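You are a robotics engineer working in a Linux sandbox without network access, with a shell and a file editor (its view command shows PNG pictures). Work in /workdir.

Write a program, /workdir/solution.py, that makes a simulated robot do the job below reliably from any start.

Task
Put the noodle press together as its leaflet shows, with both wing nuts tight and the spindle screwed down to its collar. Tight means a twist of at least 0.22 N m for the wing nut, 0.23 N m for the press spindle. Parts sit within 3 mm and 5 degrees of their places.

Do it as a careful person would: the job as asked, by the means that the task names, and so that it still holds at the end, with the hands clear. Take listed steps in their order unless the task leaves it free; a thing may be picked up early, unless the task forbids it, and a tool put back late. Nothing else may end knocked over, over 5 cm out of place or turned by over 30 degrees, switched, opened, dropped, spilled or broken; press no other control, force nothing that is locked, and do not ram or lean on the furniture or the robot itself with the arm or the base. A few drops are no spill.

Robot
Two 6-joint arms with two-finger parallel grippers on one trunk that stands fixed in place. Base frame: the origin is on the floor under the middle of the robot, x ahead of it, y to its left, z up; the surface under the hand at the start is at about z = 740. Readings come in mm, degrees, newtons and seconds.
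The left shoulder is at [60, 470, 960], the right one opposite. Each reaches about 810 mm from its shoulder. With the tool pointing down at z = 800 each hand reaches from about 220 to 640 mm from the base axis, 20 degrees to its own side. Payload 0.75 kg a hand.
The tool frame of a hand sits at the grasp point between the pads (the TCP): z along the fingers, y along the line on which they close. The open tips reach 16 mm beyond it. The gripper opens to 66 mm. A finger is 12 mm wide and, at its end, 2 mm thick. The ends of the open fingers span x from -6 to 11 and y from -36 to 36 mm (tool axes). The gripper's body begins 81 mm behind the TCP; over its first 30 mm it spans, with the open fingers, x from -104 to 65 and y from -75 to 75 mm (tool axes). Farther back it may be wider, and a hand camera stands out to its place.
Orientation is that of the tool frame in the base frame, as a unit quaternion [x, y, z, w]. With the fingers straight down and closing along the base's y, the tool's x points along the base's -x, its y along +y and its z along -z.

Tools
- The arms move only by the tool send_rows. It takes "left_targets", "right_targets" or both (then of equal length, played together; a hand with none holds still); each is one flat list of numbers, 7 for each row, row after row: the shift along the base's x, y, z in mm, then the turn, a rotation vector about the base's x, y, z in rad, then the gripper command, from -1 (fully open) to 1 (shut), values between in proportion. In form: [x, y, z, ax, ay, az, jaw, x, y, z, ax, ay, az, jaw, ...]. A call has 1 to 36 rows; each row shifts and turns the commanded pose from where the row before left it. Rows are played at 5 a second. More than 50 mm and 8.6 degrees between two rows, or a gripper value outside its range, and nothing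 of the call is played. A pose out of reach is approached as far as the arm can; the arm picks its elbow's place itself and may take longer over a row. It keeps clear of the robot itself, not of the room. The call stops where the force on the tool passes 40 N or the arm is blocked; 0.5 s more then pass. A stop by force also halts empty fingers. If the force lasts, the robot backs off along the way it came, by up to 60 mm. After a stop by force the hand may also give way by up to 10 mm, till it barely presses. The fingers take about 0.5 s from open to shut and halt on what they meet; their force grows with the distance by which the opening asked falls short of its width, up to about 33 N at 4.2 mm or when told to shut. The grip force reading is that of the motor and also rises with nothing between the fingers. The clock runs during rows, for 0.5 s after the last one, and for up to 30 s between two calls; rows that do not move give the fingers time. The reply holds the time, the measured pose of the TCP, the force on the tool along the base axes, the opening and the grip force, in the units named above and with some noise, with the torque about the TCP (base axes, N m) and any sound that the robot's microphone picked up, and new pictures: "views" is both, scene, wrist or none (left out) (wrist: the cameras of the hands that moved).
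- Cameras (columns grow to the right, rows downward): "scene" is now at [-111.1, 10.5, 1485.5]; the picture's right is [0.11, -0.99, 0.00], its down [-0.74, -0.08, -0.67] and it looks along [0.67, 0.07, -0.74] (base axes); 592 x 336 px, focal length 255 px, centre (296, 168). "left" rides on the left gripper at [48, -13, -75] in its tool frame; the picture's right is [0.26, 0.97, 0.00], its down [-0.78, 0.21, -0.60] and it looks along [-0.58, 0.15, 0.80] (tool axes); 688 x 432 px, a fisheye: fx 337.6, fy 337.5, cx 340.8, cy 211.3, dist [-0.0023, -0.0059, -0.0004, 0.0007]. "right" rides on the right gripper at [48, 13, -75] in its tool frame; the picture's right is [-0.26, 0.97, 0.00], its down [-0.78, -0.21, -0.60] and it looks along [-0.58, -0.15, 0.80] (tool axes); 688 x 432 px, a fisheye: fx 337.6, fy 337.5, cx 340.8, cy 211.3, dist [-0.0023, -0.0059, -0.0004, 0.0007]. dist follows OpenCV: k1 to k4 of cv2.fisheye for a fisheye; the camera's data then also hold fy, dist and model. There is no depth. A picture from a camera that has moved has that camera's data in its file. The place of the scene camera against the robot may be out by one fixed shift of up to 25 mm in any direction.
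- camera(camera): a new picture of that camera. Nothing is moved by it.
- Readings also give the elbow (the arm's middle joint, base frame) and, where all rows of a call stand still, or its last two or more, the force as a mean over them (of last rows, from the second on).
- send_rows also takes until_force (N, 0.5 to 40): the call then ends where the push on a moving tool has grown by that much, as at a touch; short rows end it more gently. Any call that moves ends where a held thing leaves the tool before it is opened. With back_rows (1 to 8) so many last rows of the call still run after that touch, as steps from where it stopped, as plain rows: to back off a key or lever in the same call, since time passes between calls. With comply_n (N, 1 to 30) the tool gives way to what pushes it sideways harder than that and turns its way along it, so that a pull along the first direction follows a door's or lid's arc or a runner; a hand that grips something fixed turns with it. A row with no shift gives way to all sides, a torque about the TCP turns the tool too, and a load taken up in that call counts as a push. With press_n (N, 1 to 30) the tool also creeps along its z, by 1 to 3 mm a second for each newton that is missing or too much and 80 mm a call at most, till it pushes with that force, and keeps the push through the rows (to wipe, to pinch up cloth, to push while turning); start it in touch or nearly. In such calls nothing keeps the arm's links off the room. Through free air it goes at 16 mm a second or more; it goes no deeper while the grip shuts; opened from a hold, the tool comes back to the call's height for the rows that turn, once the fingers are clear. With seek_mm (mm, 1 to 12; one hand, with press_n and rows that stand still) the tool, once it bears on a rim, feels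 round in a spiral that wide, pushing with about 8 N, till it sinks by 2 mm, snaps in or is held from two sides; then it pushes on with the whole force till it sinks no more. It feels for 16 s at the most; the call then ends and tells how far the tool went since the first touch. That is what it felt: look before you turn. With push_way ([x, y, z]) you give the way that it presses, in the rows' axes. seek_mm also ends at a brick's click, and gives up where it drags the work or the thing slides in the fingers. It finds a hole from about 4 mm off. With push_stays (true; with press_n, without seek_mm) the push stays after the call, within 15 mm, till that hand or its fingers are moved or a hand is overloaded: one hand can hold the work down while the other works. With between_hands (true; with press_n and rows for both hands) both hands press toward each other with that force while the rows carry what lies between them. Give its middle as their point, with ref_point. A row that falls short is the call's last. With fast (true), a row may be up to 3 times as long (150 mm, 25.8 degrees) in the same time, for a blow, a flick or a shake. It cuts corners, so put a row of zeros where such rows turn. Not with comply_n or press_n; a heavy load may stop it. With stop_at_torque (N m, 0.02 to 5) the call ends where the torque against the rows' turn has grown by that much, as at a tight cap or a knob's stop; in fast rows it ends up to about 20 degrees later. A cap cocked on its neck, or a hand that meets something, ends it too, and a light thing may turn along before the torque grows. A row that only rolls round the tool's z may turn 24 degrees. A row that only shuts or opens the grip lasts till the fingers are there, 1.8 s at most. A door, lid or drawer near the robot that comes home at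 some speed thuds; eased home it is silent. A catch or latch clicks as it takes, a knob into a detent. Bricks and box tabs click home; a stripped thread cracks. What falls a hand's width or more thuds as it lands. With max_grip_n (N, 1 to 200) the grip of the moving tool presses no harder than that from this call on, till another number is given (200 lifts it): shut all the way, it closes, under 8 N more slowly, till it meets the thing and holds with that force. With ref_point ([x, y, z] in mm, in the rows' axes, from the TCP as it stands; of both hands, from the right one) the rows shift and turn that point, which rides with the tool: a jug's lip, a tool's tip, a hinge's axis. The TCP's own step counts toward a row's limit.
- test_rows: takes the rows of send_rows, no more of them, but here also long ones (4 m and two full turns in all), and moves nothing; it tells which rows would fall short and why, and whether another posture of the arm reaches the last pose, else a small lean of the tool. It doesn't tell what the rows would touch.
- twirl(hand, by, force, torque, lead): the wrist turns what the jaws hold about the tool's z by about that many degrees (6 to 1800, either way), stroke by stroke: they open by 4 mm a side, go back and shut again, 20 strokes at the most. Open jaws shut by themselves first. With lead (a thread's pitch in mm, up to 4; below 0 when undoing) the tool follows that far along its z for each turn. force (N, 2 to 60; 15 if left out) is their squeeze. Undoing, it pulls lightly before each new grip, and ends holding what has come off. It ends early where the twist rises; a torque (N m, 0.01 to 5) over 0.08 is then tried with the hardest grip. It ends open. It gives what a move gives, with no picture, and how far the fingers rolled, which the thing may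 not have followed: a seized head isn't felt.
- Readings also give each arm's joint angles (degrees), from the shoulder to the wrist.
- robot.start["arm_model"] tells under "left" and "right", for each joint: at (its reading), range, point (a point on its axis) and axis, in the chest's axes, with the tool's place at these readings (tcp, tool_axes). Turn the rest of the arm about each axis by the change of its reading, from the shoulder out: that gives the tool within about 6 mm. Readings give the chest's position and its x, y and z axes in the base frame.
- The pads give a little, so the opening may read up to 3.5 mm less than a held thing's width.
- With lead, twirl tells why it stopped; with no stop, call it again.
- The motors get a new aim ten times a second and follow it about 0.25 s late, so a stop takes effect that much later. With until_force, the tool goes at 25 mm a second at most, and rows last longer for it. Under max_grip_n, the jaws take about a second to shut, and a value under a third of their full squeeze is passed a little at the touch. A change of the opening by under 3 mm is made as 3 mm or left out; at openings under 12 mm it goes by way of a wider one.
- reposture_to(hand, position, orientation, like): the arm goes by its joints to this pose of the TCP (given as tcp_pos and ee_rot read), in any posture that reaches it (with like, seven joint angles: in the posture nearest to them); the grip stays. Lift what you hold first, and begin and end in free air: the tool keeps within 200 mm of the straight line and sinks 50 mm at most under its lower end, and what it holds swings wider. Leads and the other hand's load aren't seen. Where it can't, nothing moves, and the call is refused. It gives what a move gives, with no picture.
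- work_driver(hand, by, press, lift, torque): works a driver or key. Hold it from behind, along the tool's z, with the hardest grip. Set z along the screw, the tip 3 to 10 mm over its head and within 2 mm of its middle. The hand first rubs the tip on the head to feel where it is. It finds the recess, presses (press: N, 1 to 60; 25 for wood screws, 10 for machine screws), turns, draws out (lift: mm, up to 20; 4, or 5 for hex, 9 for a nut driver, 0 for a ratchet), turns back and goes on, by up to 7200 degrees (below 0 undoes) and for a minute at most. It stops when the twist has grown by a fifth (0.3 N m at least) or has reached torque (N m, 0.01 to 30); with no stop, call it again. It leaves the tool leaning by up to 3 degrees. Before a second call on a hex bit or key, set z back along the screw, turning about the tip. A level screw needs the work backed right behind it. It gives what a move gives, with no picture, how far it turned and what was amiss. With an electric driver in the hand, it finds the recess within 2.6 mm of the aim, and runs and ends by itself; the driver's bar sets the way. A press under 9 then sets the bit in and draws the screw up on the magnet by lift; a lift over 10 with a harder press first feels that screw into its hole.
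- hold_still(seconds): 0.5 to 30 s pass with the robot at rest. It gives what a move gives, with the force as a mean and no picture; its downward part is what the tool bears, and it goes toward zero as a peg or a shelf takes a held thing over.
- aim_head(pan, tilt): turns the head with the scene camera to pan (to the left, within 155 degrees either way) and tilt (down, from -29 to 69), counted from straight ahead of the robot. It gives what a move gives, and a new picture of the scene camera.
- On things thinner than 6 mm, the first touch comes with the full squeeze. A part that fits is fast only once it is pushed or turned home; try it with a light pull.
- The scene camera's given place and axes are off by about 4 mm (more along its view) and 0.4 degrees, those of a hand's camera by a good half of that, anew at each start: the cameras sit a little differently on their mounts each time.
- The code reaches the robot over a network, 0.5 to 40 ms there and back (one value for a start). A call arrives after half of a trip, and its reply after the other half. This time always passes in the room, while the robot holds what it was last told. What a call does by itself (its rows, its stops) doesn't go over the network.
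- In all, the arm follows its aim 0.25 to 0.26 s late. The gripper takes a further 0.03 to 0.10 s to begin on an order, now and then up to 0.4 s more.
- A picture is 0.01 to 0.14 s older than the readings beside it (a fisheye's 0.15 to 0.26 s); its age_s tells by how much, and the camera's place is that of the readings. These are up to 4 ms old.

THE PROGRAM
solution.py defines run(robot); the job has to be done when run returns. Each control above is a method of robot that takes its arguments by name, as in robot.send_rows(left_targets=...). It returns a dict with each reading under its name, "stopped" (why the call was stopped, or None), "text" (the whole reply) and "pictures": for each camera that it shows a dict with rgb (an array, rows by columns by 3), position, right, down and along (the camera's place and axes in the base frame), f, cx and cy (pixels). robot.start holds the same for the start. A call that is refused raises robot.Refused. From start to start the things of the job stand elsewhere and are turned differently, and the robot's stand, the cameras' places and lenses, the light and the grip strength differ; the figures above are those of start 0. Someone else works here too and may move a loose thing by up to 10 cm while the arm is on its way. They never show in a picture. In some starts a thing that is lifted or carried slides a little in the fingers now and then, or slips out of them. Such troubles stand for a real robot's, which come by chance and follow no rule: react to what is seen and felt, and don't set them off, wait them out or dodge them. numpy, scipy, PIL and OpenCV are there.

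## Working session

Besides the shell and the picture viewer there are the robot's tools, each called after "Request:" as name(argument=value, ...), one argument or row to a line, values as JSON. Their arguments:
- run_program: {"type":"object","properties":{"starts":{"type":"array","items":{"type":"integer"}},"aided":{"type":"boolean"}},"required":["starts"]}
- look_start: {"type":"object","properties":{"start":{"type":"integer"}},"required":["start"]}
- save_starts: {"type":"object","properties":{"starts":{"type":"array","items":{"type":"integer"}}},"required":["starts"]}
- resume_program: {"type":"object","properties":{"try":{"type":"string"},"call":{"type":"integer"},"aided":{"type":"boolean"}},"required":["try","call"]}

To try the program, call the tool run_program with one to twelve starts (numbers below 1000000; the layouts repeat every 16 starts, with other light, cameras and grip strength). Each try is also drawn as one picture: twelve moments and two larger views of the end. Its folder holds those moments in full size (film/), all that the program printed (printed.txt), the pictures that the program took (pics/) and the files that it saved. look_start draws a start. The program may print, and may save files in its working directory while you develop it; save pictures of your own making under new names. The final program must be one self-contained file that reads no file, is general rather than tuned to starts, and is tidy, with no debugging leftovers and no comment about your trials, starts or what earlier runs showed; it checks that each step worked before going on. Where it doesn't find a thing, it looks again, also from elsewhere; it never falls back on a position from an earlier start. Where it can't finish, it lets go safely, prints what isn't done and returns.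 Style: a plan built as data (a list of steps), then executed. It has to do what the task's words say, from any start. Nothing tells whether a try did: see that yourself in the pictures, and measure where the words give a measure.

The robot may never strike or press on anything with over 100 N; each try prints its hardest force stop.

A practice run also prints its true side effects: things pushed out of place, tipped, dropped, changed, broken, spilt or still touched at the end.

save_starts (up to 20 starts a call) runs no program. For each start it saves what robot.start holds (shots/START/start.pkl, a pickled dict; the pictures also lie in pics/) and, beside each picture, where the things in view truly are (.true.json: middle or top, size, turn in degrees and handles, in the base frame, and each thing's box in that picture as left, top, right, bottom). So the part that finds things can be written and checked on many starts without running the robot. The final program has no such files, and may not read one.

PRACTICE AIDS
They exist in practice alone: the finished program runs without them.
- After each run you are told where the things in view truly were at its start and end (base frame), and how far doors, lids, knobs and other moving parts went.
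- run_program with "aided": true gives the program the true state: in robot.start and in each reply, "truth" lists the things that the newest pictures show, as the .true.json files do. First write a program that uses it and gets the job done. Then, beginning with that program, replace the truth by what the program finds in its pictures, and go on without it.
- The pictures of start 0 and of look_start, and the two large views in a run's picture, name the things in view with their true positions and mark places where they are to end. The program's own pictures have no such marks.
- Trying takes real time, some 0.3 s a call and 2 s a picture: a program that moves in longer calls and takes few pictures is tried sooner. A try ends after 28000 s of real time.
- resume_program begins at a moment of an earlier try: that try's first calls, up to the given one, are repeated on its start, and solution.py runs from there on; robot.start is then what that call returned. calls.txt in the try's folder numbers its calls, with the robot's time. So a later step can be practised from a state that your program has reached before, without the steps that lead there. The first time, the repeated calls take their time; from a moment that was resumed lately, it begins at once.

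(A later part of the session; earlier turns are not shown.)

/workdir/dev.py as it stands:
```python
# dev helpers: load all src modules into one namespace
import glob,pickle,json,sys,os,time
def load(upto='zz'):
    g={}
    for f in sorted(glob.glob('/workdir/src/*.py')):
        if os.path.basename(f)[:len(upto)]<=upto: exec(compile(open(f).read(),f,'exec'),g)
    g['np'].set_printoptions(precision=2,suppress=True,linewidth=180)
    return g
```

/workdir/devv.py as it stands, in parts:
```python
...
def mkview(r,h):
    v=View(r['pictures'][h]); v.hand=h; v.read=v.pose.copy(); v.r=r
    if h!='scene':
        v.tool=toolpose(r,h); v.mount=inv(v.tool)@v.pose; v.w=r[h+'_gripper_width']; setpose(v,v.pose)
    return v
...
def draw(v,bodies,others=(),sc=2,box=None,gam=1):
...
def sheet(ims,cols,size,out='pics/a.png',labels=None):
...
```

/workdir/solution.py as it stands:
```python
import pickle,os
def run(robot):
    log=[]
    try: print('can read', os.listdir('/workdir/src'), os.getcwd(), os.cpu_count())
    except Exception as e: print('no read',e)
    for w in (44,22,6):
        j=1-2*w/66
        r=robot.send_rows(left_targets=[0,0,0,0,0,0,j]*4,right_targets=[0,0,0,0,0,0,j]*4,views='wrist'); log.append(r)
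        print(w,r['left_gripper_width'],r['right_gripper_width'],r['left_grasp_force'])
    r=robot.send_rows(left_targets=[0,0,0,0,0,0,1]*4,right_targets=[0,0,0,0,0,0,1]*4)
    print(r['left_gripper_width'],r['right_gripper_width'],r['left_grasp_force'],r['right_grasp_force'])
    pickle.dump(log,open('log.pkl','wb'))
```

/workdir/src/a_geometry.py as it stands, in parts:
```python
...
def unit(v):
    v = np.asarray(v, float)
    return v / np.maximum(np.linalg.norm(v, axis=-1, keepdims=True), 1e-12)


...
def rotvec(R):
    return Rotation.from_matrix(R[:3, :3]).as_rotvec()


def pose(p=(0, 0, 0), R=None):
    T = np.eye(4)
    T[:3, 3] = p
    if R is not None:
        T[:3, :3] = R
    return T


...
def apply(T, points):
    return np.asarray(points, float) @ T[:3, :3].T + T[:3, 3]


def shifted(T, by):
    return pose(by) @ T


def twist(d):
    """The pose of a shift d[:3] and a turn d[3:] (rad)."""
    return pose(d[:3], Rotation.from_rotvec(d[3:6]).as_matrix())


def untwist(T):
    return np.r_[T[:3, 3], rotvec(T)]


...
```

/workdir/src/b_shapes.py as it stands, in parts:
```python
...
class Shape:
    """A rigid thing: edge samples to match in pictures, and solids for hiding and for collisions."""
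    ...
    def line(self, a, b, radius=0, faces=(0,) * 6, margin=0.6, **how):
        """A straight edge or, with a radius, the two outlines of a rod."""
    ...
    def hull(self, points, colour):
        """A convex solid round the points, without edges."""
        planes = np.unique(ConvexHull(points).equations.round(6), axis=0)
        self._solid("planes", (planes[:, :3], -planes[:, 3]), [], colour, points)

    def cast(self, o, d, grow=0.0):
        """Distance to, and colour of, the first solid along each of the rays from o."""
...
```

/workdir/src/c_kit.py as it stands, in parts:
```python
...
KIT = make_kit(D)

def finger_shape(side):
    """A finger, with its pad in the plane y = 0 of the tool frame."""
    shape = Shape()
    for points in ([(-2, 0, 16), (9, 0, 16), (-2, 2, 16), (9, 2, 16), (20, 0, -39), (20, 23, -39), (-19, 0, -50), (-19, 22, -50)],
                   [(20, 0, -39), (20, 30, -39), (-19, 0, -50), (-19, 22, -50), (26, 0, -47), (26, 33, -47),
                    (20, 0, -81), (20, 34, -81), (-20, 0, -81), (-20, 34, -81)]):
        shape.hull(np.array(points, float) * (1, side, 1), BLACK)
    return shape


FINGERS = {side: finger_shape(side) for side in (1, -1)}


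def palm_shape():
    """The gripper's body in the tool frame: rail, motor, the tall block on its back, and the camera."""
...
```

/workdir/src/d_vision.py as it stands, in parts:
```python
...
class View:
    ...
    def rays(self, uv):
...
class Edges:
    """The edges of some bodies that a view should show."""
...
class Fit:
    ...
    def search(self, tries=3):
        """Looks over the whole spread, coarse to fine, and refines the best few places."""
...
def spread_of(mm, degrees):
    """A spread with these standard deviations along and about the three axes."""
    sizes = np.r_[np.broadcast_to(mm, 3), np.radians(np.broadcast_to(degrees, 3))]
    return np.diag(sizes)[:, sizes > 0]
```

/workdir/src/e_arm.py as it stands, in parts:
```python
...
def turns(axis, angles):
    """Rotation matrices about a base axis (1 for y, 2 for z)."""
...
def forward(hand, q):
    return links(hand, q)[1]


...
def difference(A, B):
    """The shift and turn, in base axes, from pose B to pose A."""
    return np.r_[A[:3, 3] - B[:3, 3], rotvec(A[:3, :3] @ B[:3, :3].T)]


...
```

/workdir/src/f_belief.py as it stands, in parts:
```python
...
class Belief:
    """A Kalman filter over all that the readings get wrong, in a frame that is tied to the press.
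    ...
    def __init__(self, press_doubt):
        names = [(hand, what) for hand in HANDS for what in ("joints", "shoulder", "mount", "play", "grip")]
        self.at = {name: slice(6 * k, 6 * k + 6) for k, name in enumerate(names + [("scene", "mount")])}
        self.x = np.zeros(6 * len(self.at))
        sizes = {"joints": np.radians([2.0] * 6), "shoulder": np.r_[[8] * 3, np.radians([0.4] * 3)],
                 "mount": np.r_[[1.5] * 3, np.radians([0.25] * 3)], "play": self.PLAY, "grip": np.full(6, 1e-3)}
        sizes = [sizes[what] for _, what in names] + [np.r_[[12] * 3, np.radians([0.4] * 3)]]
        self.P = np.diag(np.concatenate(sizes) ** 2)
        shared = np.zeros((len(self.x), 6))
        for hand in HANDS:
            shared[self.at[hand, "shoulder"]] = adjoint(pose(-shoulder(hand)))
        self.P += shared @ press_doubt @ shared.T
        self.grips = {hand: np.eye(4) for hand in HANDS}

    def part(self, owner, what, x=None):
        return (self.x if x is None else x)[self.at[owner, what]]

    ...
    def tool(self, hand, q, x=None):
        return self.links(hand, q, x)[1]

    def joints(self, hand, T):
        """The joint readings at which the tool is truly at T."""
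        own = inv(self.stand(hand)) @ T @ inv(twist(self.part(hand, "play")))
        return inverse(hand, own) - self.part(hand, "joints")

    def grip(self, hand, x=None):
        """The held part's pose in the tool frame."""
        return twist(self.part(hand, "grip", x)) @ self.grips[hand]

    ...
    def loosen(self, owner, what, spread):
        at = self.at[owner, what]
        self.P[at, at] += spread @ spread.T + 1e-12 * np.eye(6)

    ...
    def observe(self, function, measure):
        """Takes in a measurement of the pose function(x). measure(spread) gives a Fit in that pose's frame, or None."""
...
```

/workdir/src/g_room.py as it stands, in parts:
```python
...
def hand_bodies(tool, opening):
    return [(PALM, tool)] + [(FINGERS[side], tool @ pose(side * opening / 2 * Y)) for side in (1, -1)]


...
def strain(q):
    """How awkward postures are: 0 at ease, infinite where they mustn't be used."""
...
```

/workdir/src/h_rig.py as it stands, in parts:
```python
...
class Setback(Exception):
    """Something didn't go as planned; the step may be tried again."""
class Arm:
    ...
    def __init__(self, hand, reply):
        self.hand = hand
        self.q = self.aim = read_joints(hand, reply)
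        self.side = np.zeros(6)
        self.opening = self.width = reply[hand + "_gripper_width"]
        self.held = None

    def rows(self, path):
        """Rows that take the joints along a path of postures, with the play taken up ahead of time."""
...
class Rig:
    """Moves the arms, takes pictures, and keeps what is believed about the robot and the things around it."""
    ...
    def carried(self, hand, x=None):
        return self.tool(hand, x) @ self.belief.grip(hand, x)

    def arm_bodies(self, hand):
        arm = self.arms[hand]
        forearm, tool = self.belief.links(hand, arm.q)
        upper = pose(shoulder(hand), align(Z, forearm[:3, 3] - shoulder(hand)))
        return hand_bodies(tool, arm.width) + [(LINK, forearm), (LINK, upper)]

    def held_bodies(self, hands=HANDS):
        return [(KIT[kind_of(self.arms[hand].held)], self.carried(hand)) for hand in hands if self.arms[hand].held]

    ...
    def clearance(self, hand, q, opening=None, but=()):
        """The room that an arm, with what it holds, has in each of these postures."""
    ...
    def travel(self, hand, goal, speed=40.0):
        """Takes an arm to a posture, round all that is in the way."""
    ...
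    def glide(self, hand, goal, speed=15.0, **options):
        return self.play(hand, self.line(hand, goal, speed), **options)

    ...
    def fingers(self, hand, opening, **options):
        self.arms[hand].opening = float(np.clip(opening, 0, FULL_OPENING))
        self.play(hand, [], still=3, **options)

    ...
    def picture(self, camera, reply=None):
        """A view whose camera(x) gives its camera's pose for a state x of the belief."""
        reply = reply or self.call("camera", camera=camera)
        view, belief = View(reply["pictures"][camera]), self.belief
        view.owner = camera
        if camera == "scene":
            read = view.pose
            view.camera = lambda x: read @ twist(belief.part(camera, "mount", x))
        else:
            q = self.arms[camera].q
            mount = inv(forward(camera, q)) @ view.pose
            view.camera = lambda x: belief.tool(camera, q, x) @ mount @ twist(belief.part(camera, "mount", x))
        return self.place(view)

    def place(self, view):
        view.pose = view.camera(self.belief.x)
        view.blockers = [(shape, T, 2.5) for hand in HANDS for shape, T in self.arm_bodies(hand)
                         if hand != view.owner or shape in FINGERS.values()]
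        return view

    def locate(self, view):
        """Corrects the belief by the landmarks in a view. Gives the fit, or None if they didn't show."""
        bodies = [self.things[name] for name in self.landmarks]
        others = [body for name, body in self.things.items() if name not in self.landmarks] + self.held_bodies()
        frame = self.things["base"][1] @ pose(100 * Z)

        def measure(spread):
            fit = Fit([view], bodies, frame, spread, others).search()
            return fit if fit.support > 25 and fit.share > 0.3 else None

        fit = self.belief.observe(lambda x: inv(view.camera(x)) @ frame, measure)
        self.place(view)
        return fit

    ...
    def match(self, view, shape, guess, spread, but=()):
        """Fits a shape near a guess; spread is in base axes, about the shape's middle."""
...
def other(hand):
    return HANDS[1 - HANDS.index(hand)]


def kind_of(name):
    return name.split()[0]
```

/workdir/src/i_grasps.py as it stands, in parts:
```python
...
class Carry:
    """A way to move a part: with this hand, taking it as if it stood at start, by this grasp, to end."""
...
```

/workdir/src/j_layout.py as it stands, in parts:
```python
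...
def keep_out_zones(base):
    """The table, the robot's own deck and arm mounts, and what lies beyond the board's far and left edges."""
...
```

Request:
run_program(
  starts=[8,3,0],
  aided=true,
)

```text
start 8: the program ran to its end; ended at 6 s after 4 calls; force stops 0; side effects: none; picture: runs/007_start8/film.png
truly, at the start (base frame, mm): cradle plate middle [292.0, 140.0, 759.0], turned -90.0 degrees; noodle die middle [537.0, 38.0, 764.0], turned -10.0 degrees; press barrel middle [484.0, 134.0, 789.0], turned 24.0 degrees; piston middle [477.0, 240.0, 781.0], turned -105.0 degrees; spacer sleeve middle [477.0, -307.0, 807.0], turned -90.0 degrees; spacer sleeve middle [477.0, -357.0, 807.0], turned -90.0 degrees; cross bar middle [382.0, 140.0, 760.0], turned -90.0 degrees; wing nut middle [412.0, -310.0, 761.0], turned -55.0 degrees; wing nut middle [504.0, -188.0, 761.0], turned -52.0 degrees; press spindle middle [477.0, -415.0, 803.0], turned 0.0 degrees; press base middle [407.0, -110.0, 857.0], turned -90.0 degrees; noodle press board middle [407.0, -110.0, 746.0], turned -90.0 degrees; drying stand middle [477.0, -365.0, 775.0], turned -90.0 degrees; noodle press leaflet middle [707.0, -94.0, 873.0], turned -90.0 degrees; staff t-shirt middle [574.0, 422.0, 784.0], its own corners (two of the hem, then the upper outer ends) [[480.0, 414.0, 744.0], [584.0, 441.0, 742.0], [493.0, 293.0, 752.0], [504.0, 482.0, 741.0]], the middle of its top edge [685.0, 390.0, 745.0], 12% lying open
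truly, at the end (base frame, mm): cradle plate middle [292.0, 140.0, 759.0], turned -90.0 degrees; noodle die middle [537.0, 38.0, 764.0], turned -10.0 degrees; press barrel middle [484.0, 134.0, 789.0], turned 24.0 degrees; piston middle [477.0, 240.0, 781.0], turned -105.0 degrees; spacer sleeve middle [477.0, -307.0, 807.0], turned -90.0 degrees; spacer sleeve middle [477.0, -357.0, 807.0], turned -90.0 degrees; cross bar middle [382.0, 140.0, 760.0], turned -90.0 degrees; wing nut middle [412.0, -310.0, 761.0], turned -55.0 degrees; wing nut middle [504.0, -188.0, 761.0], turned -52.0 degrees; press spindle middle [477.0, -415.0, 803.0], turned 0.0 degrees; press base middle [407.0, -110.0, 857.0], turned -90.0 degrees; noodle press board middle [407.0, -110.0, 746.0], turned -90.0 degrees; drying stand middle [477.0, -365.0, 775.0], turned -90.0 degrees; noodle press leaflet middle [707.0, -94.0, 873.0], turned -90.0 degrees; staff t-shirt middle [574.0, 422.0, 784.0], its own corners (two of the hem, then the upper outer ends) [[480.0, 414.0, 744.0], [584.0, 441.0, 742.0], [493.0, 293.0, 752.0], [504.0, 482.0, 741.0]], the middle of its top edge [685.0, 390.0, 745.0], 12% lying open
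can read ['h_rig.py', 'f_belief.py', 'b_shapes.py', 'd_vision.py', 'j_layout.py', 'a_geometry.py', 'e_arm.py', 'i_grasps.py', 'c_kit.py', 'g_room.py'] /workdir/runs/007_start8 2
44 44.0 44.0 0.1
22 22.0 22.0 0.0
6 5.9 5.9 0.1
0.0 0.0 25.9 25.5

start 3: the program ran to its end; ended at 6 s after 4 calls; force stops 0; side effects: none; picture: runs/007_start3/film.png
truly, at the start (base frame, mm): cradle plate middle [276.0, 287.0, 759.0], turned -110.0 degrees; noodle die middle [256.0, -68.0, 764.0], turned 1.0 degrees; press barrel middle [443.0, 227.0, 789.0], turned -15.0 degrees; piston middle [438.0, 337.0, 781.0], turned 103.0 degrees; spacer sleeve middle [477.0, -207.0, 807.0], turned -90.0 degrees; spacer sleeve middle [477.0, -257.0, 807.0], turned -90.0 degrees; cross bar middle [375.0, 318.0, 760.0], turned 86.0 degrees; wing nut middle [221.0, 31.0, 748.0], turned -109.0 degrees; wing nut middle [394.0, -243.0, 761.0], turned -118.0 degrees; press spindle middle [477.0, -315.0, 803.0], turned 0.0 degrees; press base middle [407.0, -10.0, 857.0], turned -90.0 degrees; noodle press board middle [407.0, -10.0, 746.0], turned -90.0 degrees; drying stand middle [477.0, -265.0, 775.0], turned -90.0 degrees; noodle press leaflet middle [722.0, -21.0, 873.0], turned -91.0 degrees
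truly, at the end (base frame, mm): cradle plate middle [276.0, 287.0, 759.0], turned -110.0 degrees; noodle die middle [256.0, -68.0, 764.0], turned 1.0 degrees; press barrel middle [443.0, 227.0, 789.0], turned -15.0 degrees; piston middle [438.0, 337.0, 781.0], turned 103.0 degrees; spacer sleeve middle [477.0, -207.0, 807.0], turned -90.0 degrees; spacer sleeve middle [477.0, -257.0, 807.0], turned -90.0 degrees; cross bar middle [375.0, 318.0, 760.0], turned 86.0 degrees; wing nut middle [221.0, 31.0, 748.0], turned -109.0 degrees; wing nut middle [394.0, -243.0, 761.0], turned -118.0 degrees; press spindle middle [477.0, -315.0, 803.0], turned 0.0 degrees; press base middle [407.0, -10.0, 857.0], turned -90.0 degrees; noodle press board middle [407.0, -10.0, 746.0], turned -90.0 degrees; drying stand middle [477.0, -265.0, 775.0], turned -90.0 degrees; noodle press leaflet middle [722.0, -21.0, 873.0], turned -91.0 degrees
can read ['h_rig.py', 'f_belief.py', 'b_shapes.py', 'd_vision.py', 'j_layout.py', 'a_geometry.py', 'e_arm.py', 'i_grasps.py', 'c_kit.py', 'g_room.py'] /workdir/runs/007_start3 2
44 44.1 44.1 0.1
22 21.8 21.8 0.0
6 5.9 5.9 0.1
0.0 0.0 16.6 16.8

start 0: the program ran to its end; ended at 6 s after 4 calls; force stops 0; side effects: none; picture: runs/007_start0/film.png
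truly, at the start (base frame, mm): cradle plate middle [319.0, 354.0, 759.0], turned -107.0 degrees; noodle die middle [558.0, 207.0, 764.0], turned 111.0 degrees; press barrel middle [493.0, 360.0, 789.0], turned -16.0 degrees; piston middle [487.0, 434.0, 769.0], turned 5.0 degrees; spacer sleeve middle [527.0, -157.0, 807.0], turned -90.0 degrees; spacer sleeve middle [527.0, -207.0, 807.0], turned -90.0 degrees; cross bar middle [432.0, 290.0, 760.0], turned -90.0 degrees; wing nut middle [341.0, -124.0, 761.0], turned 100.0 degrees; press spindle middle [527.0, -265.0, 803.0], turned 0.0 degrees; press base middle [457.0, 40.0, 857.0], turned -90.0 degrees; noodle press board middle [457.0, 40.0, 746.0], turned -90.0 degrees; drying stand middle [527.0, -215.0, 775.0], turned -90.0 degrees; staff t-shirt middle [624.0, 573.0, 784.0], its own corners (two of the hem, then the upper outer ends) [[530.0, 564.0, 744.0], [634.0, 592.0, 742.0], [543.0, 443.0, 752.0], [554.0, 632.0, 741.0]], the middle of its top edge [735.0, 540.0, 745.0], 12% lying open
truly, at the end (base frame, mm): cradle plate middle [319.0, 354.0, 759.0], turned -107.0 degrees; noodle die middle [558.0, 207.0, 764.0], turned 111.0 degrees; press barrel middle [493.0, 360.0, 789.0], turned -16.0 degrees; piston middle [487.0, 434.0, 769.0], turned 5.0 degrees; spacer sleeve middle [527.0, -157.0, 807.0], turned -90.0 degrees; spacer sleeve middle [527.0, -207.0, 807.0], turned -90.0 degrees; cross bar middle [432.0, 290.0, 760.0], turned -90.0 degrees; wing nut middle [341.0, -124.0, 761.0], turned 100.0 degrees; wing nut middle [614.0, -258.0, 761.0], turned -21.0 degrees; press spindle middle [527.0, -265.0, 803.0], turned 0.0 degrees; press base middle [457.0, 40.0, 857.0], turned -90.0 degrees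; noodle press board middle [457.0, 40.0, 746.0], turned -90.0 degrees; drying stand middle [527.0, -215.0, 775.0], turned -90.0 degrees; staff t-shirt middle [624.0, 573.0, 784.0], its own corners (two of the hem, then the upper outer ends) [[530.0, 564.0, 744.0], [634.0, 592.0, 742.0], [543.0, 443.0, 752.0], [554.0, 632.0, 741.0]], the middle of its top edge [735.0, 540.0, 745.0], 12% lying open
can read ['h_rig.py', 'f_belief.py', 'b_shapes.py', 'd_vision.py', 'j_layout.py', 'a_geometry.py', 'e_arm.py', 'i_grasps.py', 'c_kit.py', 'g_room.py'] /workdir/runs/007_start0 2
44 44.0 44.0 0.0
22 22.1 22.1 0.0
6 5.9 5.9 0.1
0.0 0.0 25.7 25.4
```

```bash
cd /workdir && cat > t7.py <<'E'
from devv import *
from scipy.optimize import least_squares
NOM={}
groups=[]
for h in HANDS:
    M=[]
    for s in range(16):
        r=pickle.load(open(f'shots/{s}/start.pkl','rb')); rs=[r]
        if s in(8,3,0): rs+=pickle.load(open(f'runs/007_start{s}/log.pkl','rb'))
        vs=[mkview(r,h) for r in rs]; groups.append((h,s,vs)); M+=[v.mount for v in vs]
    M=np.array(M); NOM[h]=pose(M[:,:3,3].mean(0),Rotation.from_matrix(M[:,:3,:3]).mean().as_matrix()); print(h,NOM[h].round(4),M[:,:3,3].std(0),np.degrees(np.std([rotvec(m@inv(NOM[h])) for m in M],0)))
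def lines(p):
    ax,az,bx,bz,ty,cx,dx,dy=p
    return [((cx,0,-30),(ax,0,az)),((ax,0,az),(bx,0,bz)),((bx,ty,bz),(dx,dy,-10))]
def shape(p,sd):
    s=Shape(0.5)
    for k,(a,b) in enumerate(lines(p)): s.line(np.array(a)*(1,sd,1),np.array(b)*(1,sd,1),margin=1.5,tag=k)
    s.hull(np.array([(0,1,0),(2,1,0),(0,2,0),(0,1,1)])*(1,sd,1)*0.1,BLACK); return s
p=np.array([-2,15,9,15,1,-15,15,11.]); mounts=np.zeros((len(groups),6)); S=spread_of(1.5,0.25)
for it in range(3):
    obs=[]
    for g,(h,s,vs) in enumerate(groups):
        for v in vs:
            v.pose=NOM[h]@twist(S@mounts[g]); v.blockers=[]
            B=[(shape(p,sd),pose(sd*Y*v.w/2)) for sd in(1,-1)]
            if it==0 and v.w>60:
                f=Fit([v],B,v.pose,S*1.3).search(); mounts[g]=-1.3*f.z; v.pose=NOM[h]@twist(S@mounts[g])
            e=Edges(v,B,step=6); off,q=e.match([4,2,1.5][it]); k=q>0.6
            if v.w<10: continue
            v.pose=np.eye(4); d=v.rays(e.uv[k]+off[k,None]*e.normal[k])
            obs.append((g,h,v.w,d,e.tag[k],1-2*e.body[k]))
    def res(x):
        p=x[:8]; m=x[8:].reshape(-1,6); L=np.array(lines(p)); out=[]
        for g,h,w,d,tag,sd in obs:
            T=NOM[h]@twist(S@m[g]); P=L[tag].copy(); P[...,1]=(P[...,1]+w/2)*sd[:,None]; P-=T[:3,3]
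            out.append(337*np.sum(unit(np.cross(P[:,0],P[:,1]))*(d@T[:3,:3].T),1)/1.0)
        return np.concatenate(out+[m.ravel()*0.8])
    r=least_squares(res,np.r_[p,mounts.ravel()],loss='soft_l1',f_scale=1.0,max_nfev=12); p=r.x[:8]; mounts=r.x[8:].reshape(-1,6)
    print(p,np.median(np.abs(r.fun)),len(r.fun)); m=mounts@S; print(m[:,:3].mean(0),m[:,:3].std(0),np.degrees(m[:,3:]).mean(0),np.degrees(m[:,3:]).std(0))
print(m[:16,:3].mean(0),m[16:,:3].mean(0))
ims=[]
for g in (8,19):
  h,s,vs=groups[g]
  for v in vs[::2]:
    v.pose=NOM[h]@twist(S@mounts[g]); ims.append(draw(v,[(shape(p,sd),pose(sd*Y*v.w/2)) for sd in(1,-1)],box=(100,100,600,432),gam=0.6))
sheet(ims,2,(750,500))
E
python3 t7.py
```

```text
left [[  0.26  -0.78  -0.58  47.47]
 [  0.97   0.21   0.15 -12.59]
 [ -0.    -0.6    0.8  -74.81]
 [  0.     0.     0.     1.  ]] [0.17 0.19 0.14] [0.06 0.06 0.07]
right [[ -0.26  -0.78  -0.58  48.82]
 [  0.97  -0.21  -0.15  12.74]
 [ -0.    -0.6    0.8  -76.02]
 [  0.     0.     0.     1.  ]] [0.18 0.18 0.13] [0.06 0.08 0.06]
[ -1.32  16.71   8.35  16.85   1.16 -10.4   14.22  11.32] 0.350708121408041 3070
[-0.42  0.41  0.35] [2.82 1.62 2.5 ] [ 0.11  0.34 -0.  ] [0.49 1.22 0.25]
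[-1.75 17.17  8.11 16.89  1.51 -9.7  14.31 10.84] 0.23910572892232684 3290
[-0.15  0.5   0.35] [3.52 1.49 2.69] [ 0.1   0.19 -0.03] [0.4  1.67 0.39]
[-1.77 17.18  8.1  16.98  1.59 -9.55 14.43 10.55] 0.21662010864360576 3259
[-0.04  0.51  0.37] [3.58 1.41 2.7 ] [ 0.12  0.12 -0.04] [0.32 1.7  0.42]
[ 3.32  0.2  -0.35] [-3.39  0.82  1.08]
```

View /workdir/pics/a.png

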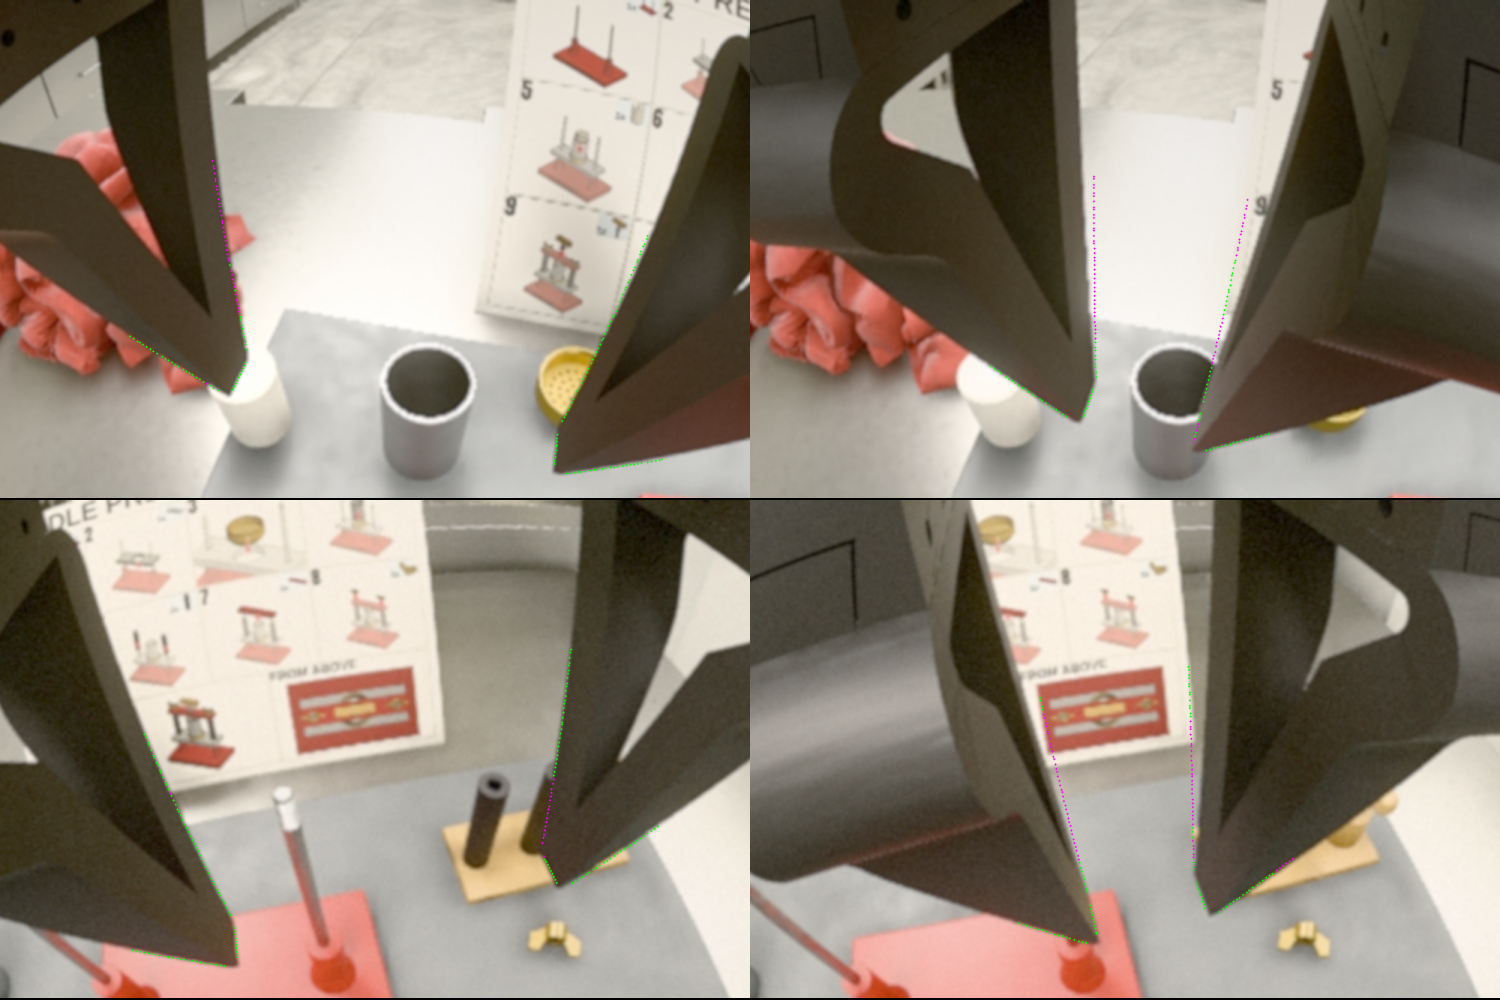

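```bash
cd /workdir && sed -i 's/ax,az,bx,bz,ty,cx,dx,dy=p/ax,az,bx,bz,ty,cx,dx,dy,ay,cy,by=p/; s/return \[((cx,0,-30),(ax,0,az)),((ax,0,az),(bx,0,bz))/return [((cx,cy,-30),(ax,ay,az)),((ax,ay,az),(bx,by,bz))/; s/p=np.array(\[-2,15,9,15,1,-15,15,11.\])/p=np.array([-1.5,16,8.5,16,1.5,-12,14.4,11.,0,2.5,0])/; s/x\[:8\]/x[:11]/g; s/x\[8:\]/x[11:]/g; s/range(3):/range(4):/; s/\[4,2,1.5\]/[5,3,2,1.5]/' t7.py && python3 t7.py
```

```text
left [[  0.26  -0.78  -0.58  47.47]
 [  0.97   0.21   0.15 -12.59]
 [ -0.    -0.6    0.8  -74.81]
 [  0.     0.     0.     1.  ]] [0.17 0.19 0.14] [0.06 0.06 0.07]
right [[ -0.26  -0.78  -0.58  48.82]
 [  0.97  -0.21  -0.15  12.74]
 [ -0.    -0.6    0.8  -76.02]
 [  0.     0.     0.     1.  ]] [0.18 0.18 0.13] [0.06 0.08 0.06]
[ -1.39  16.42   8.33  16.38   2.38 -17.99  13.81  13.22   0.03   4.59   0.06] 0.10495093772481538 3520
[0.07 0.12 0.03] [1.34 1.42 2.69] [-0.01  0.04 -0.  ] [0.11 0.09 0.14]
[ -1.36  16.3    8.35  16.37   2.31 -18.15  13.75  13.35   0.01   4.67   0.07] 0.09337447895994934 3850
[0.05 0.12 0.02] [1.31 1.42 2.7 ] [-0.02  0.05 -0.01] [0.12 0.12 0.14]
[ -1.34  16.3    8.34  16.44   2.27 -18.2   13.74  13.38   0.01   4.69   0.1 ] 0.09160575026967316 3857
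[0.04 0.12 0.02] [1.31 1.42 2.7 ] [-0.02  0.05 -0.01] [0.12 0.12 0.14]
[ -1.34  16.29   8.35  16.4    2.3  -18.21  13.74  13.39   0.     4.69   0.08] 0.09200102857895487 3867
[0.04 0.12 0.02] [1.31 1.42 2.69] [-0.02  0.05 -0.01] [0.12 0.12 0.14]
[ 0.35 -0.18 -0.77] [-0.27  0.41  0.81]
```

View /workdir/pics/a.png

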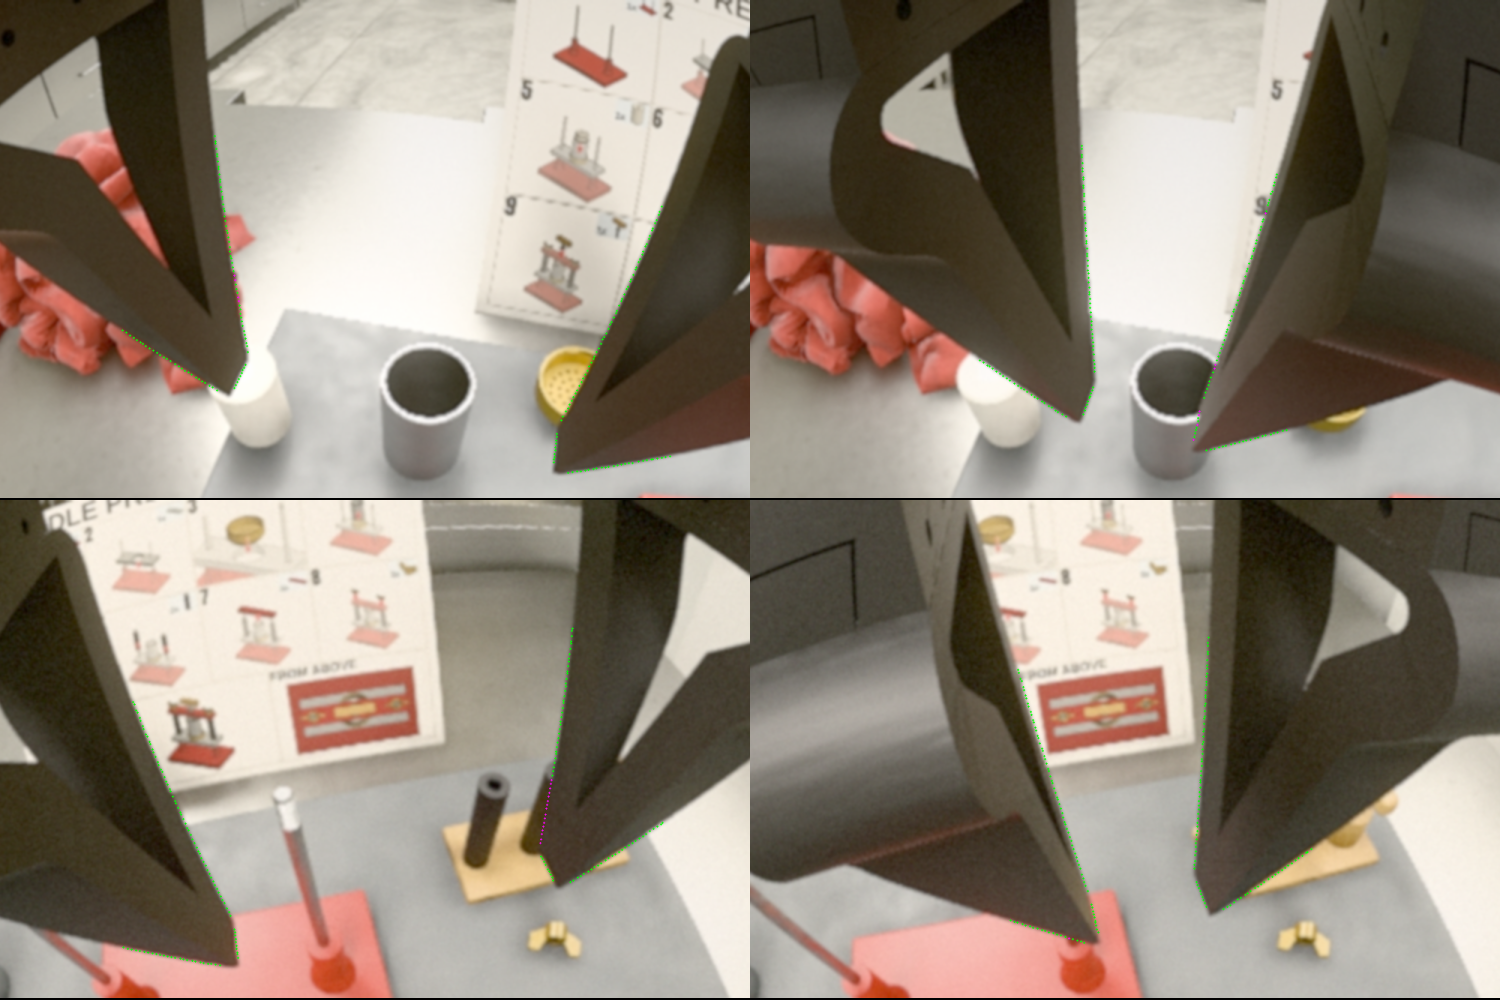

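```bash
cd /workdir && python3 - <<'E'
s=open('src/c_kit.py').read()
i=s.index('def finger_shape'); j=s.index('FINGERS = ')
s=s[:i]+'''def finger_shape(side):
    """A finger, with the inner edge of its tip in the plane y = 0 of the tool frame."""
    shape, mirror = Shape(0.5), np.array([1, side, 1])
    tip = np.array([(-1.34, 0, 16.3), (8.35, 0, 16.4), (8.35, 2.3, 16.4), (-1.34, 2.3, 16.3)]) * mirror
    knuckle = np.array([(-21.5, 5.6, -39), (19.7, 5.6, -39), (19.7, 25.6, -39), (-21.5, 22, -39)]) * mirror
    shape.hull(np.vstack([tip, knuckle]), BLACK)
    shape.hull(np.array([(x, y, z) for x in (-22, 25) for y, z in ((4, -39), (30, -39), (0, -81), (35, -81))]) * mirror, BLACK)
    shape.line(tip[0], tip[1], margin=1.5)
    for corner, share in ((0, 0.83), (2, 0.48)):
        shape.line(tip[corner], tip[corner] + share * (knuckle[corner] - tip[corner]), margin=1.5)
    return shape


'''+s[j:]
open('src/c_kit.py','w').write(s)
s=open('src/f_belief.py').read()
s=s.replace('"mount": np.r_[[1.5] * 3, np.radians([0.25] * 3)]','"mount": np.r_[1.4, 1.4, 2.7, np.radians([0.25] * 3)]')
open('src/f_belief.py','w').write(s)
s=open('src/h_rig.py').read()
s=s.replace('''        self.held = None
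''','''        self.held = None
        self.mounts = []  # readings of the camera's pose in the tool frame
''')
s=s.replace('''            q = self.arms[camera].q
            mount = inv(forward(camera, q)) @ view.pose
''','''            q, mounts = self.arms[camera].q, self.arms[camera].mounts
            mounts.append(inv(forward(camera, q)) @ view.pose)
            mount = mounts[0] @ twist(np.mean([untwist(inv(mounts[0]) @ T) for T in mounts], 0))
''')
s=s.replace('''    def locate(self, view):''','''    def gauge(self, view):
        """Corrects the place of a hand's camera by the outline of its own, empty fingers."""
        hand = view.owner

        def measure(spread):
            fit = Fit([view], hand_bodies(self.tool(hand), self.arms[hand].width)[1:], self.tool(hand), spread).search()
            return fit if fit.share > 0.5 else None

        view.blockers = []
        fit = self.belief.observe(lambda x: inv(view.camera(x)) @ self.tool(hand, x), measure)
        self.place(view)
        return fit

    def locate(self, view):''')
open('src/h_rig.py','w').write(s)
E
cat > src/k_steps.py <<'E'


# --------------------------------------------------------------- handling
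def rest_posture(hand):
    return np.radians([-10 if hand == "left" else 10, -25, 115, 0, 80, 0])


def park(rig, hand):
    if np.linalg.norm((rig.arms[hand].q - rest_posture(hand)) * LEVERS) > 60:
        rig.travel(hand, rest_posture(hand))


def vantage(rig, hand, point, elevation, distance, across=None):
    """A posture in which a hand's camera has a free view of a point, if it can be across a given direction."""
    grid = np.meshgrid(np.arange(0, 360, 20), np.minimum(elevation + np.array([-12, 0, 12, 25]), 88),
                       distance * np.array([1, 1.25, 1.6, 2.1]), [18, 36, 54], np.arange(0, 360, 30))
    azimuth, up, far, aim, roll = (g.ravel() for g in grid)
    angles = np.c_[azimuth, -90 - up, roll, aim]
    R = Rotation.from_euler("ZYZ", angles[:, :3], degrees=True).as_matrix()
    eyes = point - far[:, None] * R[:, :, 2]
    tools = np.tile(np.eye(4), (len(R), 1, 1))
    tools[:, :3, :3] = R @ turns(1, np.radians(aim))
    tools[:, :3, 3] = eyes - tools[:, :3, :3] @ rig.arms[hand].mounts[0][:3, 3]
    q = rig.belief.joints(hand, tools)
    cost = strain(q) + 2 * np.log(far / distance) + ((up - elevation) / 25) ** 2 + 0.2 * (aim > 40)
    cost += np.linalg.norm((q - rig.arms[hand].q) * LEVERS, axis=1) / 2000
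    if across is not None:
        cost += 2 * (unit(R[:, :2, 2]) @ unit(across[:2])) ** 2
    order = np.argsort(cost)[:min(1500, np.isfinite(cost).sum())]
    order = order[rig.clearance(hand, q[order]) > ROOMY - 1]
    for shape, T in rig.arm_bodies(other(hand)) + rig.keep_out:
        depth = shape.cast(apply(inv(T), point), unit(eyes[order] - point) @ T[:3, :3], 3.0)[0]
        cost[order] += 3 * (depth < far[order])
    if not len(order):
        raise Setback("no place to look from")
    return q[order[cost[order].argmin()]]


def refind(rig, hand, name, mm, degrees):
    """Looks at a resting part again, and corrects its pose."""
    view = rig.look(hand)
    shape, T = rig.things[name]
    fit = rig.match(view, shape, T, spread_of((mm, mm, 0.5), (0.3, 0.3, degrees)), but=[name])
    if fit.share < 0.25:
        raise Setback("the %s is not where it was" % name)
    rig.things[name] = shape, fit.pose
    return fit


def take(rig, name, plan):
    hand, arm, how = plan.hand, rig.arms[plan.hand], HANDLING[kind_of(name)]
    shape, T = rig.things[name]
    held = inv(T) @ plan.start @ plan.grasp
    above = apply(T, shape.corners)[:, 2].max() - apply(T @ held, PAD)[2] + 14
    turning = 0 if len(how.likes) > 2 else 1

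    def target(rise):
        return shifted(rig.things[name][1] @ held, rise * Z)

    park(rig, other(hand))
    arm.opening = how.opening
    rig.travel(hand, rig.belief.joints(hand, target(above + 35)))
    refind(rig, hand, name, 6, 5 * turning)
    rig.glide(hand, target(above + 3))
    rig.settle(hand, target(above), 1.0, 2)
    refind(rig, hand, name, 1.5, 1.5 * turning)
    rig.settle(hand, target(above - 3))
    rig.glide(hand, target(1), 6.0)
    rig.settle(hand, target(0), 1.0, 2)
    rig.fingers(hand, 0)
    if not how.width - 5 < arm.width < how.width + 3:
        raise Setback("the fingers missed the " + name)
    del rig.things[name]
    arm.held = name
    rig.belief.take(hand, inv(plan.grasp), spread_of((1.5, 0.4, 1.5), (1.5, 4, 1.5)))
E
cat > exp/harness.py <<'E'


# ---- development harness
import pickle, time, os, traceback
np.set_printoptions(precision=2, suppress=True, linewidth=200)
NAMES={'press base':'base','noodle press board':'board','drying stand':'stand','press spindle':'spindle','spacer sleeve':'sleeve','cradle plate':'cradle','cross bar':'bar','noodle die':'die','press barrel':'barrel','piston':'piston','wing nut':'nut'}
def truth_things(things):
    out={}; multi={'sleeve':[],'nut':[]}
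    for t in things:
        n=NAMES.get(t['name'])
        if not n: continue
        yaw=t['yaw']+90*(n in('base','board','stand','cradle','bar','spindle')); h=t['size'][2]
        T=pose(t['centre'],rot(Z,yaw)@rot(X,t['tilt']))@pose((0,0,-h/2 if n!='board' else 6))
        if t['tilt']==0 and n!='board': T[2,3]=t['foot_top_z'][0]
        if n in multi: multi[n].append(T)
        else: out[n]=(KIT[n],T)
    for n,L in multi.items():
        for side,T in zip(('left','right'),sorted(L,key=lambda T:-T[1,3])): out[n+' '+side]=(KIT[n],T)
    return out
DEV=dict(n=0,log=[])
_call=Rig.call
def call(self,name,**a):
    r=_call(self,name,**a); DEV['n']+=1
    DEV['log'].append((DEV['n'],name,a,{k:(v if k!='pictures' else {c:{x:y for x,y in p.items() if x!='rgb'} for c,p in v.items()}) for k,v in r.items()}))
    if r['stopped'] or 'out of reach' in r['text']: print(' #%d'%DEV['n'],name,'STOPPED',r['stopped'],[l for l in r['text'].split('\n') if 'reach' in l])
    snd=[l for l in r['text'].split('\n') if 'sound' in l or 'heard' in l]
    if snd: print(' #%d'%DEV['n'],snd)
    return r
Rig.call=call
def overlay(rig,view,tag=''):
    im=cv2.resize(np.clip(view.rgb,0,255).astype('uint8')[...,::-1],None,fx=2,fy=2,interpolation=cv2.INTER_CUBIC)
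    e=Edges(view,list(rig.things.values())+rig.held_bodies())
    if len(e):
        off,q=e.match(1.5)
        for p,o,qq in zip(e.uv,off,q): cv2.circle(im,tuple(int(x) for x in np.rint((p+0.5)*2-0.5)),1,(0,255,0) if qq*np.exp(-o*o/2)>0.3 else (255,0,255),-1)
    cv2.imwrite('ov%03d%s.jpg'%(DEV['n'],tag),im if view.owner=='scene' else im[::-1,::-1],[1,88])
def fs(f): return 'none' if f is None else '%.2f/%.0f z%.1f'%(f.share,f.support,np.linalg.norm(f.z))
def ps(T,ref=None):
    if ref is not None: T=inv(ref)@T
    return '%s %s'%(T[:3,3].round(1),np.degrees(rotvec(T)).round(1))
def truth_of(rig,name):
    return [(t['centre'],t['yaw'],t['tilt']) for t in rig.reply.get('truth',[]) if NAMES.get(t['name'])==kind_of(name)]
_look=Rig.look
def look(self,camera):
    v=_look(self,camera); s=' #%d look %s loc %s'%(DEV['n'],camera,fs(v.located))
    for h,f in v.watched.items():
        T=self.carried(h); sh=KIT[kind_of(self.arms[h].held)]
        s+=' | %s %s mid %s truth %s'%(self.arms[h].held,fs(f),ps(T@pose(sh.centre)),truth_of(self,self.arms[h].held))
    print(s); overlay(self,v); return v
Rig.look=look
_match=Rig.match
def match(self,view,shape,guess,spread,but=()):
    f=_match(self,view,shape,guess,spread,but); print('    match',but,fs(f),ps(f.pose@pose(shape.centre))); return f
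Rig.match=match
_settle=Rig.settle
def settle(self,hand,goal,within=0.6,tries=4):
    errs=[]
    for _ in range(tries+1):
        d=difference(goal,self.tool(hand)); errs.append('%.1f/%.2f'%(np.linalg.norm(d[:3]),np.degrees(np.linalg.norm(d[3:]))))
        n=DEV['n']
        if _<tries: _settle(self,hand,goal,within,1)
        if DEV['n']==n: break
    print('    settle',errs,-d[:3].round(1))
Rig.settle=settle
def checkpoint(rig,tag,**extra):
    st={k:v for k,v in rig.__dict__.items() if k not in('robot','reply','things','keep_out','arms','belief')}
    pickle.dump(dict(st=st,things={k:v[1] for k,v in rig.things.items()},arms={h:a.__dict__ for h,a in rig.arms.items()},belief=rig.belief.__dict__,n=DEV['n'],extra=extra),open('cp_%s.pkl'%tag,'wb'))
    print('CHECKPOINT',tag,'call',DEV['n'])
def restore(robot,path):
    c=pickle.load(open('/workdir/runs/'+path,'rb')); rig=Rig(robot); rig.__dict__.update(c['st'])
    rig.things={k:(KIT[kind_of(k)],T) for k,T in c['things'].items()}; rig.keep_out=keep_out_zones(rig.things['base'][1])
    for h,d in c['arms'].items(): rig.arms[h].__dict__.update(d)
    rig.belief=Belief(np.eye(6)); rig.belief.__dict__.update(c['belief']); DEV['n']=c['n']
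    return rig,c['extra']
def truth_rig(robot):
    rig=Rig(robot); rig.belief=Belief(np.eye(6)*1e-9); rig.things=truth_things(robot.start['truth'])
    base=rig.things['base'][1]; rig.things['stand']=(KIT['stand'],base@pose((70,-255,0))); rig.keep_out=keep_out_zones(base); rig.landmarks=['base','board']
    for h in HANDS:
        v=rig.picture(h,robot.start); g=rig.gauge(v); f=rig.locate(v); print(h,'gauge',fs(g),rig.belief.part(h,'mount')[:3],'loc',fs(f)); overlay(rig,v,h)
    return rig
def run(robot):
    t=time.time()
    try: main(robot)
    except Exception: print(traceback.format_exc()[-1500:])
    pickle.dump(DEV['log'],open('log.pkl','wb')); print('real time %.0f s, calls %d'%(time.time()-t,DEV['n']))
E
cat > mk.sh <<'E'
#!/bin/sh
# mk.sh [exp file]: build solution.py from src (+ harness + experiment)
cd /workdir; if [ -n "$1" ]; then cat src/*.py exp/harness.py exp/$1.py > solution.py; else cat src/*.py > solution.py; fi; python3 -m py_compile solution.py && rm -rf __pycache__
E
chmod +x mk.sh
cat > exp/e5.py <<'E'
def main(robot):
    rig=truth_rig(robot); base=rig.things['base'][1]; name='cradle'
    how=HANDLING[name]; T=rig.things[name][1]
    G=pose((0,70,11),rot(X,-45)@np.c_[Y,X,-Z])@pose(-PAD)
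    plan=Carry(0,'left',T,G,base@pose(SEATS[name]),True); h='left'
    take(rig,name,plan); print('width',rig.arms[h].width,rig.reply[h+'_grasp_force'])
    checkpoint(rig,'took')
    rig.glide(h,shifted(rig.tool(h),40*Z),8); print('F',rig.reply[h+'_contact_force'],rig.reply[h+'_wrist_torque'],rig.arms[h].width)
    rig.look(h); print('grip',ps(rig.belief.grip(h),inv(G)))
    rig.call('hold_still',seconds=10); rig.belief.loosen(h,'grip',spread_of(0.5,(0.5,3,0.5)))
    rig.look(h); print('grip',ps(rig.belief.grip(h),inv(G)))
    goal=shifted(plan.end,165*Z)
    rig.travel(h,rig.belief.joints(h,goal@inv(rig.belief.grip(h))),25)
    rig.belief.loosen(h,'grip',spread_of(0.5,(0.5,3,0.5)))
    rig.look(h); print('grip',ps(rig.belief.grip(h),inv(G)))
    rig.travel('right',vantage(rig,'right',apply(base,(0,0,210)),0,170,Y))
    rig.look('right'); print('grip',ps(rig.belief.grip(h),inv(G)))
    checkpoint(rig,'hover')
E
./mk.sh e5
```

```text
(no output)
```

Request:
run_program(
  starts=[9],
  aided=true,
)

```text
start 9: the program ran to its end; ended at 1 s after 1 calls; force stops 0; side effects: none; picture: runs/008_start9/film.png
truly, at the start (base frame, mm): cradle plate middle [342.0, 190.0, 759.0], turned -90.0 degrees; noodle die middle [572.0, -161.0, 764.0], turned -166.0 degrees; press barrel middle [572.0, 195.0, 789.0], turned -90.0 degrees; piston middle [495.0, 200.0, 781.0], turned 9.0 degrees; spacer sleeve middle [527.0, -257.0, 807.0], turned -90.0 degrees; spacer sleeve middle [527.0, -307.0, 807.0], turned -90.0 degrees; cross bar middle [432.0, 190.0, 760.0], turned -90.0 degrees; wing nut middle [298.0, 60.0, 761.0], turned -7.0 degrees; wing nut middle [363.0, -236.0, 761.0], turned 85.0 degrees; press spindle middle [527.0, -365.0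, 803.0], turned 0.0 degrees; press base middle [457.0, -60.0, 857.0], turned -90.0 degrees; noodle press board middle [457.0, -60.0, 746.0], turned -90.0 degrees; drying stand middle [527.0, -315.0, 775.0], turned -90.0 degrees
truly, at the end (base frame, mm): cradle plate middle [342.0, 190.0, 759.0], turned -90.0 degrees; noodle die middle [572.0, -161.0, 764.0], turned -166.0 degrees; press barrel middle [572.0, 195.0, 789.0], turned -90.0 degrees; piston middle [495.0, 200.0, 781.0], turned 9.0 degrees; spacer sleeve middle [527.0, -257.0, 807.0], turned -90.0 degrees; spacer sleeve middle [527.0, -307.0, 807.0], turned -90.0 degrees; cross bar middle [432.0, 190.0, 760.0], turned -90.0 degrees; wing nut middle [298.0, 60.0, 761.0], turned -7.0 degrees; wing nut middle [363.0, -236.0, 761.0], turned 85.0 degrees; press spindle middle [527.0, -365.0, 803.0], turned 0.0 degrees; press base middle [457.0, -60.0, 857.0], turned -90.0 degrees; noodle press board middle [457.0, -60.0, 746.0], turned -90.0 degrees; drying stand middle [527.0, -315.0, 775.0], turned -90.0 degrees
left gauge 0.89/161 z1.9 [-1.77 -1.89 -0.56] loc 0.79/132 z2.1
right gauge 0.85/149 z2.5 [-2.39  2.23 -0.55] loc 0.68/238 z1.4
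Traceback (most recent call last):
  File "solution.py", line 1460, in run
    try: main(robot)
         ~~~~^^^^^^^
  File "solution.py", line 1468, in main
    take(rig,name,plan); print('width',rig.arms[h].width,rig.reply[h+'_grasp_force'])
    ~~~~^^^^^^^^^^^^^^^
  File "solution.py", line 1362, in take
    park(rig, other(hand))
    ~~~~^^^^^^^^^^^^^^^^^^
  File "solution.py", line 1312, in park
    rig.travel(hand, rest_posture(hand))
    ~~~~~~~~~~^^^^^^^^^^^^^^^^^^^^^^^^^^
  File "solution.py", line 1046, in travel
    if not self.play(hand, path):
           ~~~~~~~~~^^^^^^^^^^^^
  File "solution.py", line 1016, in play
    reply = self.call("send_rows", **{hand + "_targets": part.ravel().tolist()}, **options)
  File "solution.py", line 1400, in call
    r=_call(self,name,**a); DEV['n']+=1
  File "solution.py", line 973, in call
    self.reply = getattr(self.robot, name)(**arguments)
                 ~~~~~~~~~~~~~~~~~~~~~~~~~^^^^^^^^^^^^^
Refused: -1.003030303030303 is not a number from -1 to 1

real time 1 s, calls 0
```

```bash
cd /workdir && sed -i 's/        self.opening = self.width = reply\[hand + "_gripper_width"\]/        self.opening, self.width = FULL_OPENING, reply[hand + "_gripper_width"]/' src/h_rig.py && ./mk.sh e5; wc -l src/*
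```

```text
   85 src/a_geometry.py
  173 src/b_shapes.py
   92 src/c_kit.py
  286 src/d_vision.py
   74 src/e_arm.py
   87 src/f_belief.py
  112 src/g_room.py
  242 src/h_rig.py
  116 src/i_grasps.py
   35 src/j_layout.py
   75 src/k_steps.py
 1377 total
```

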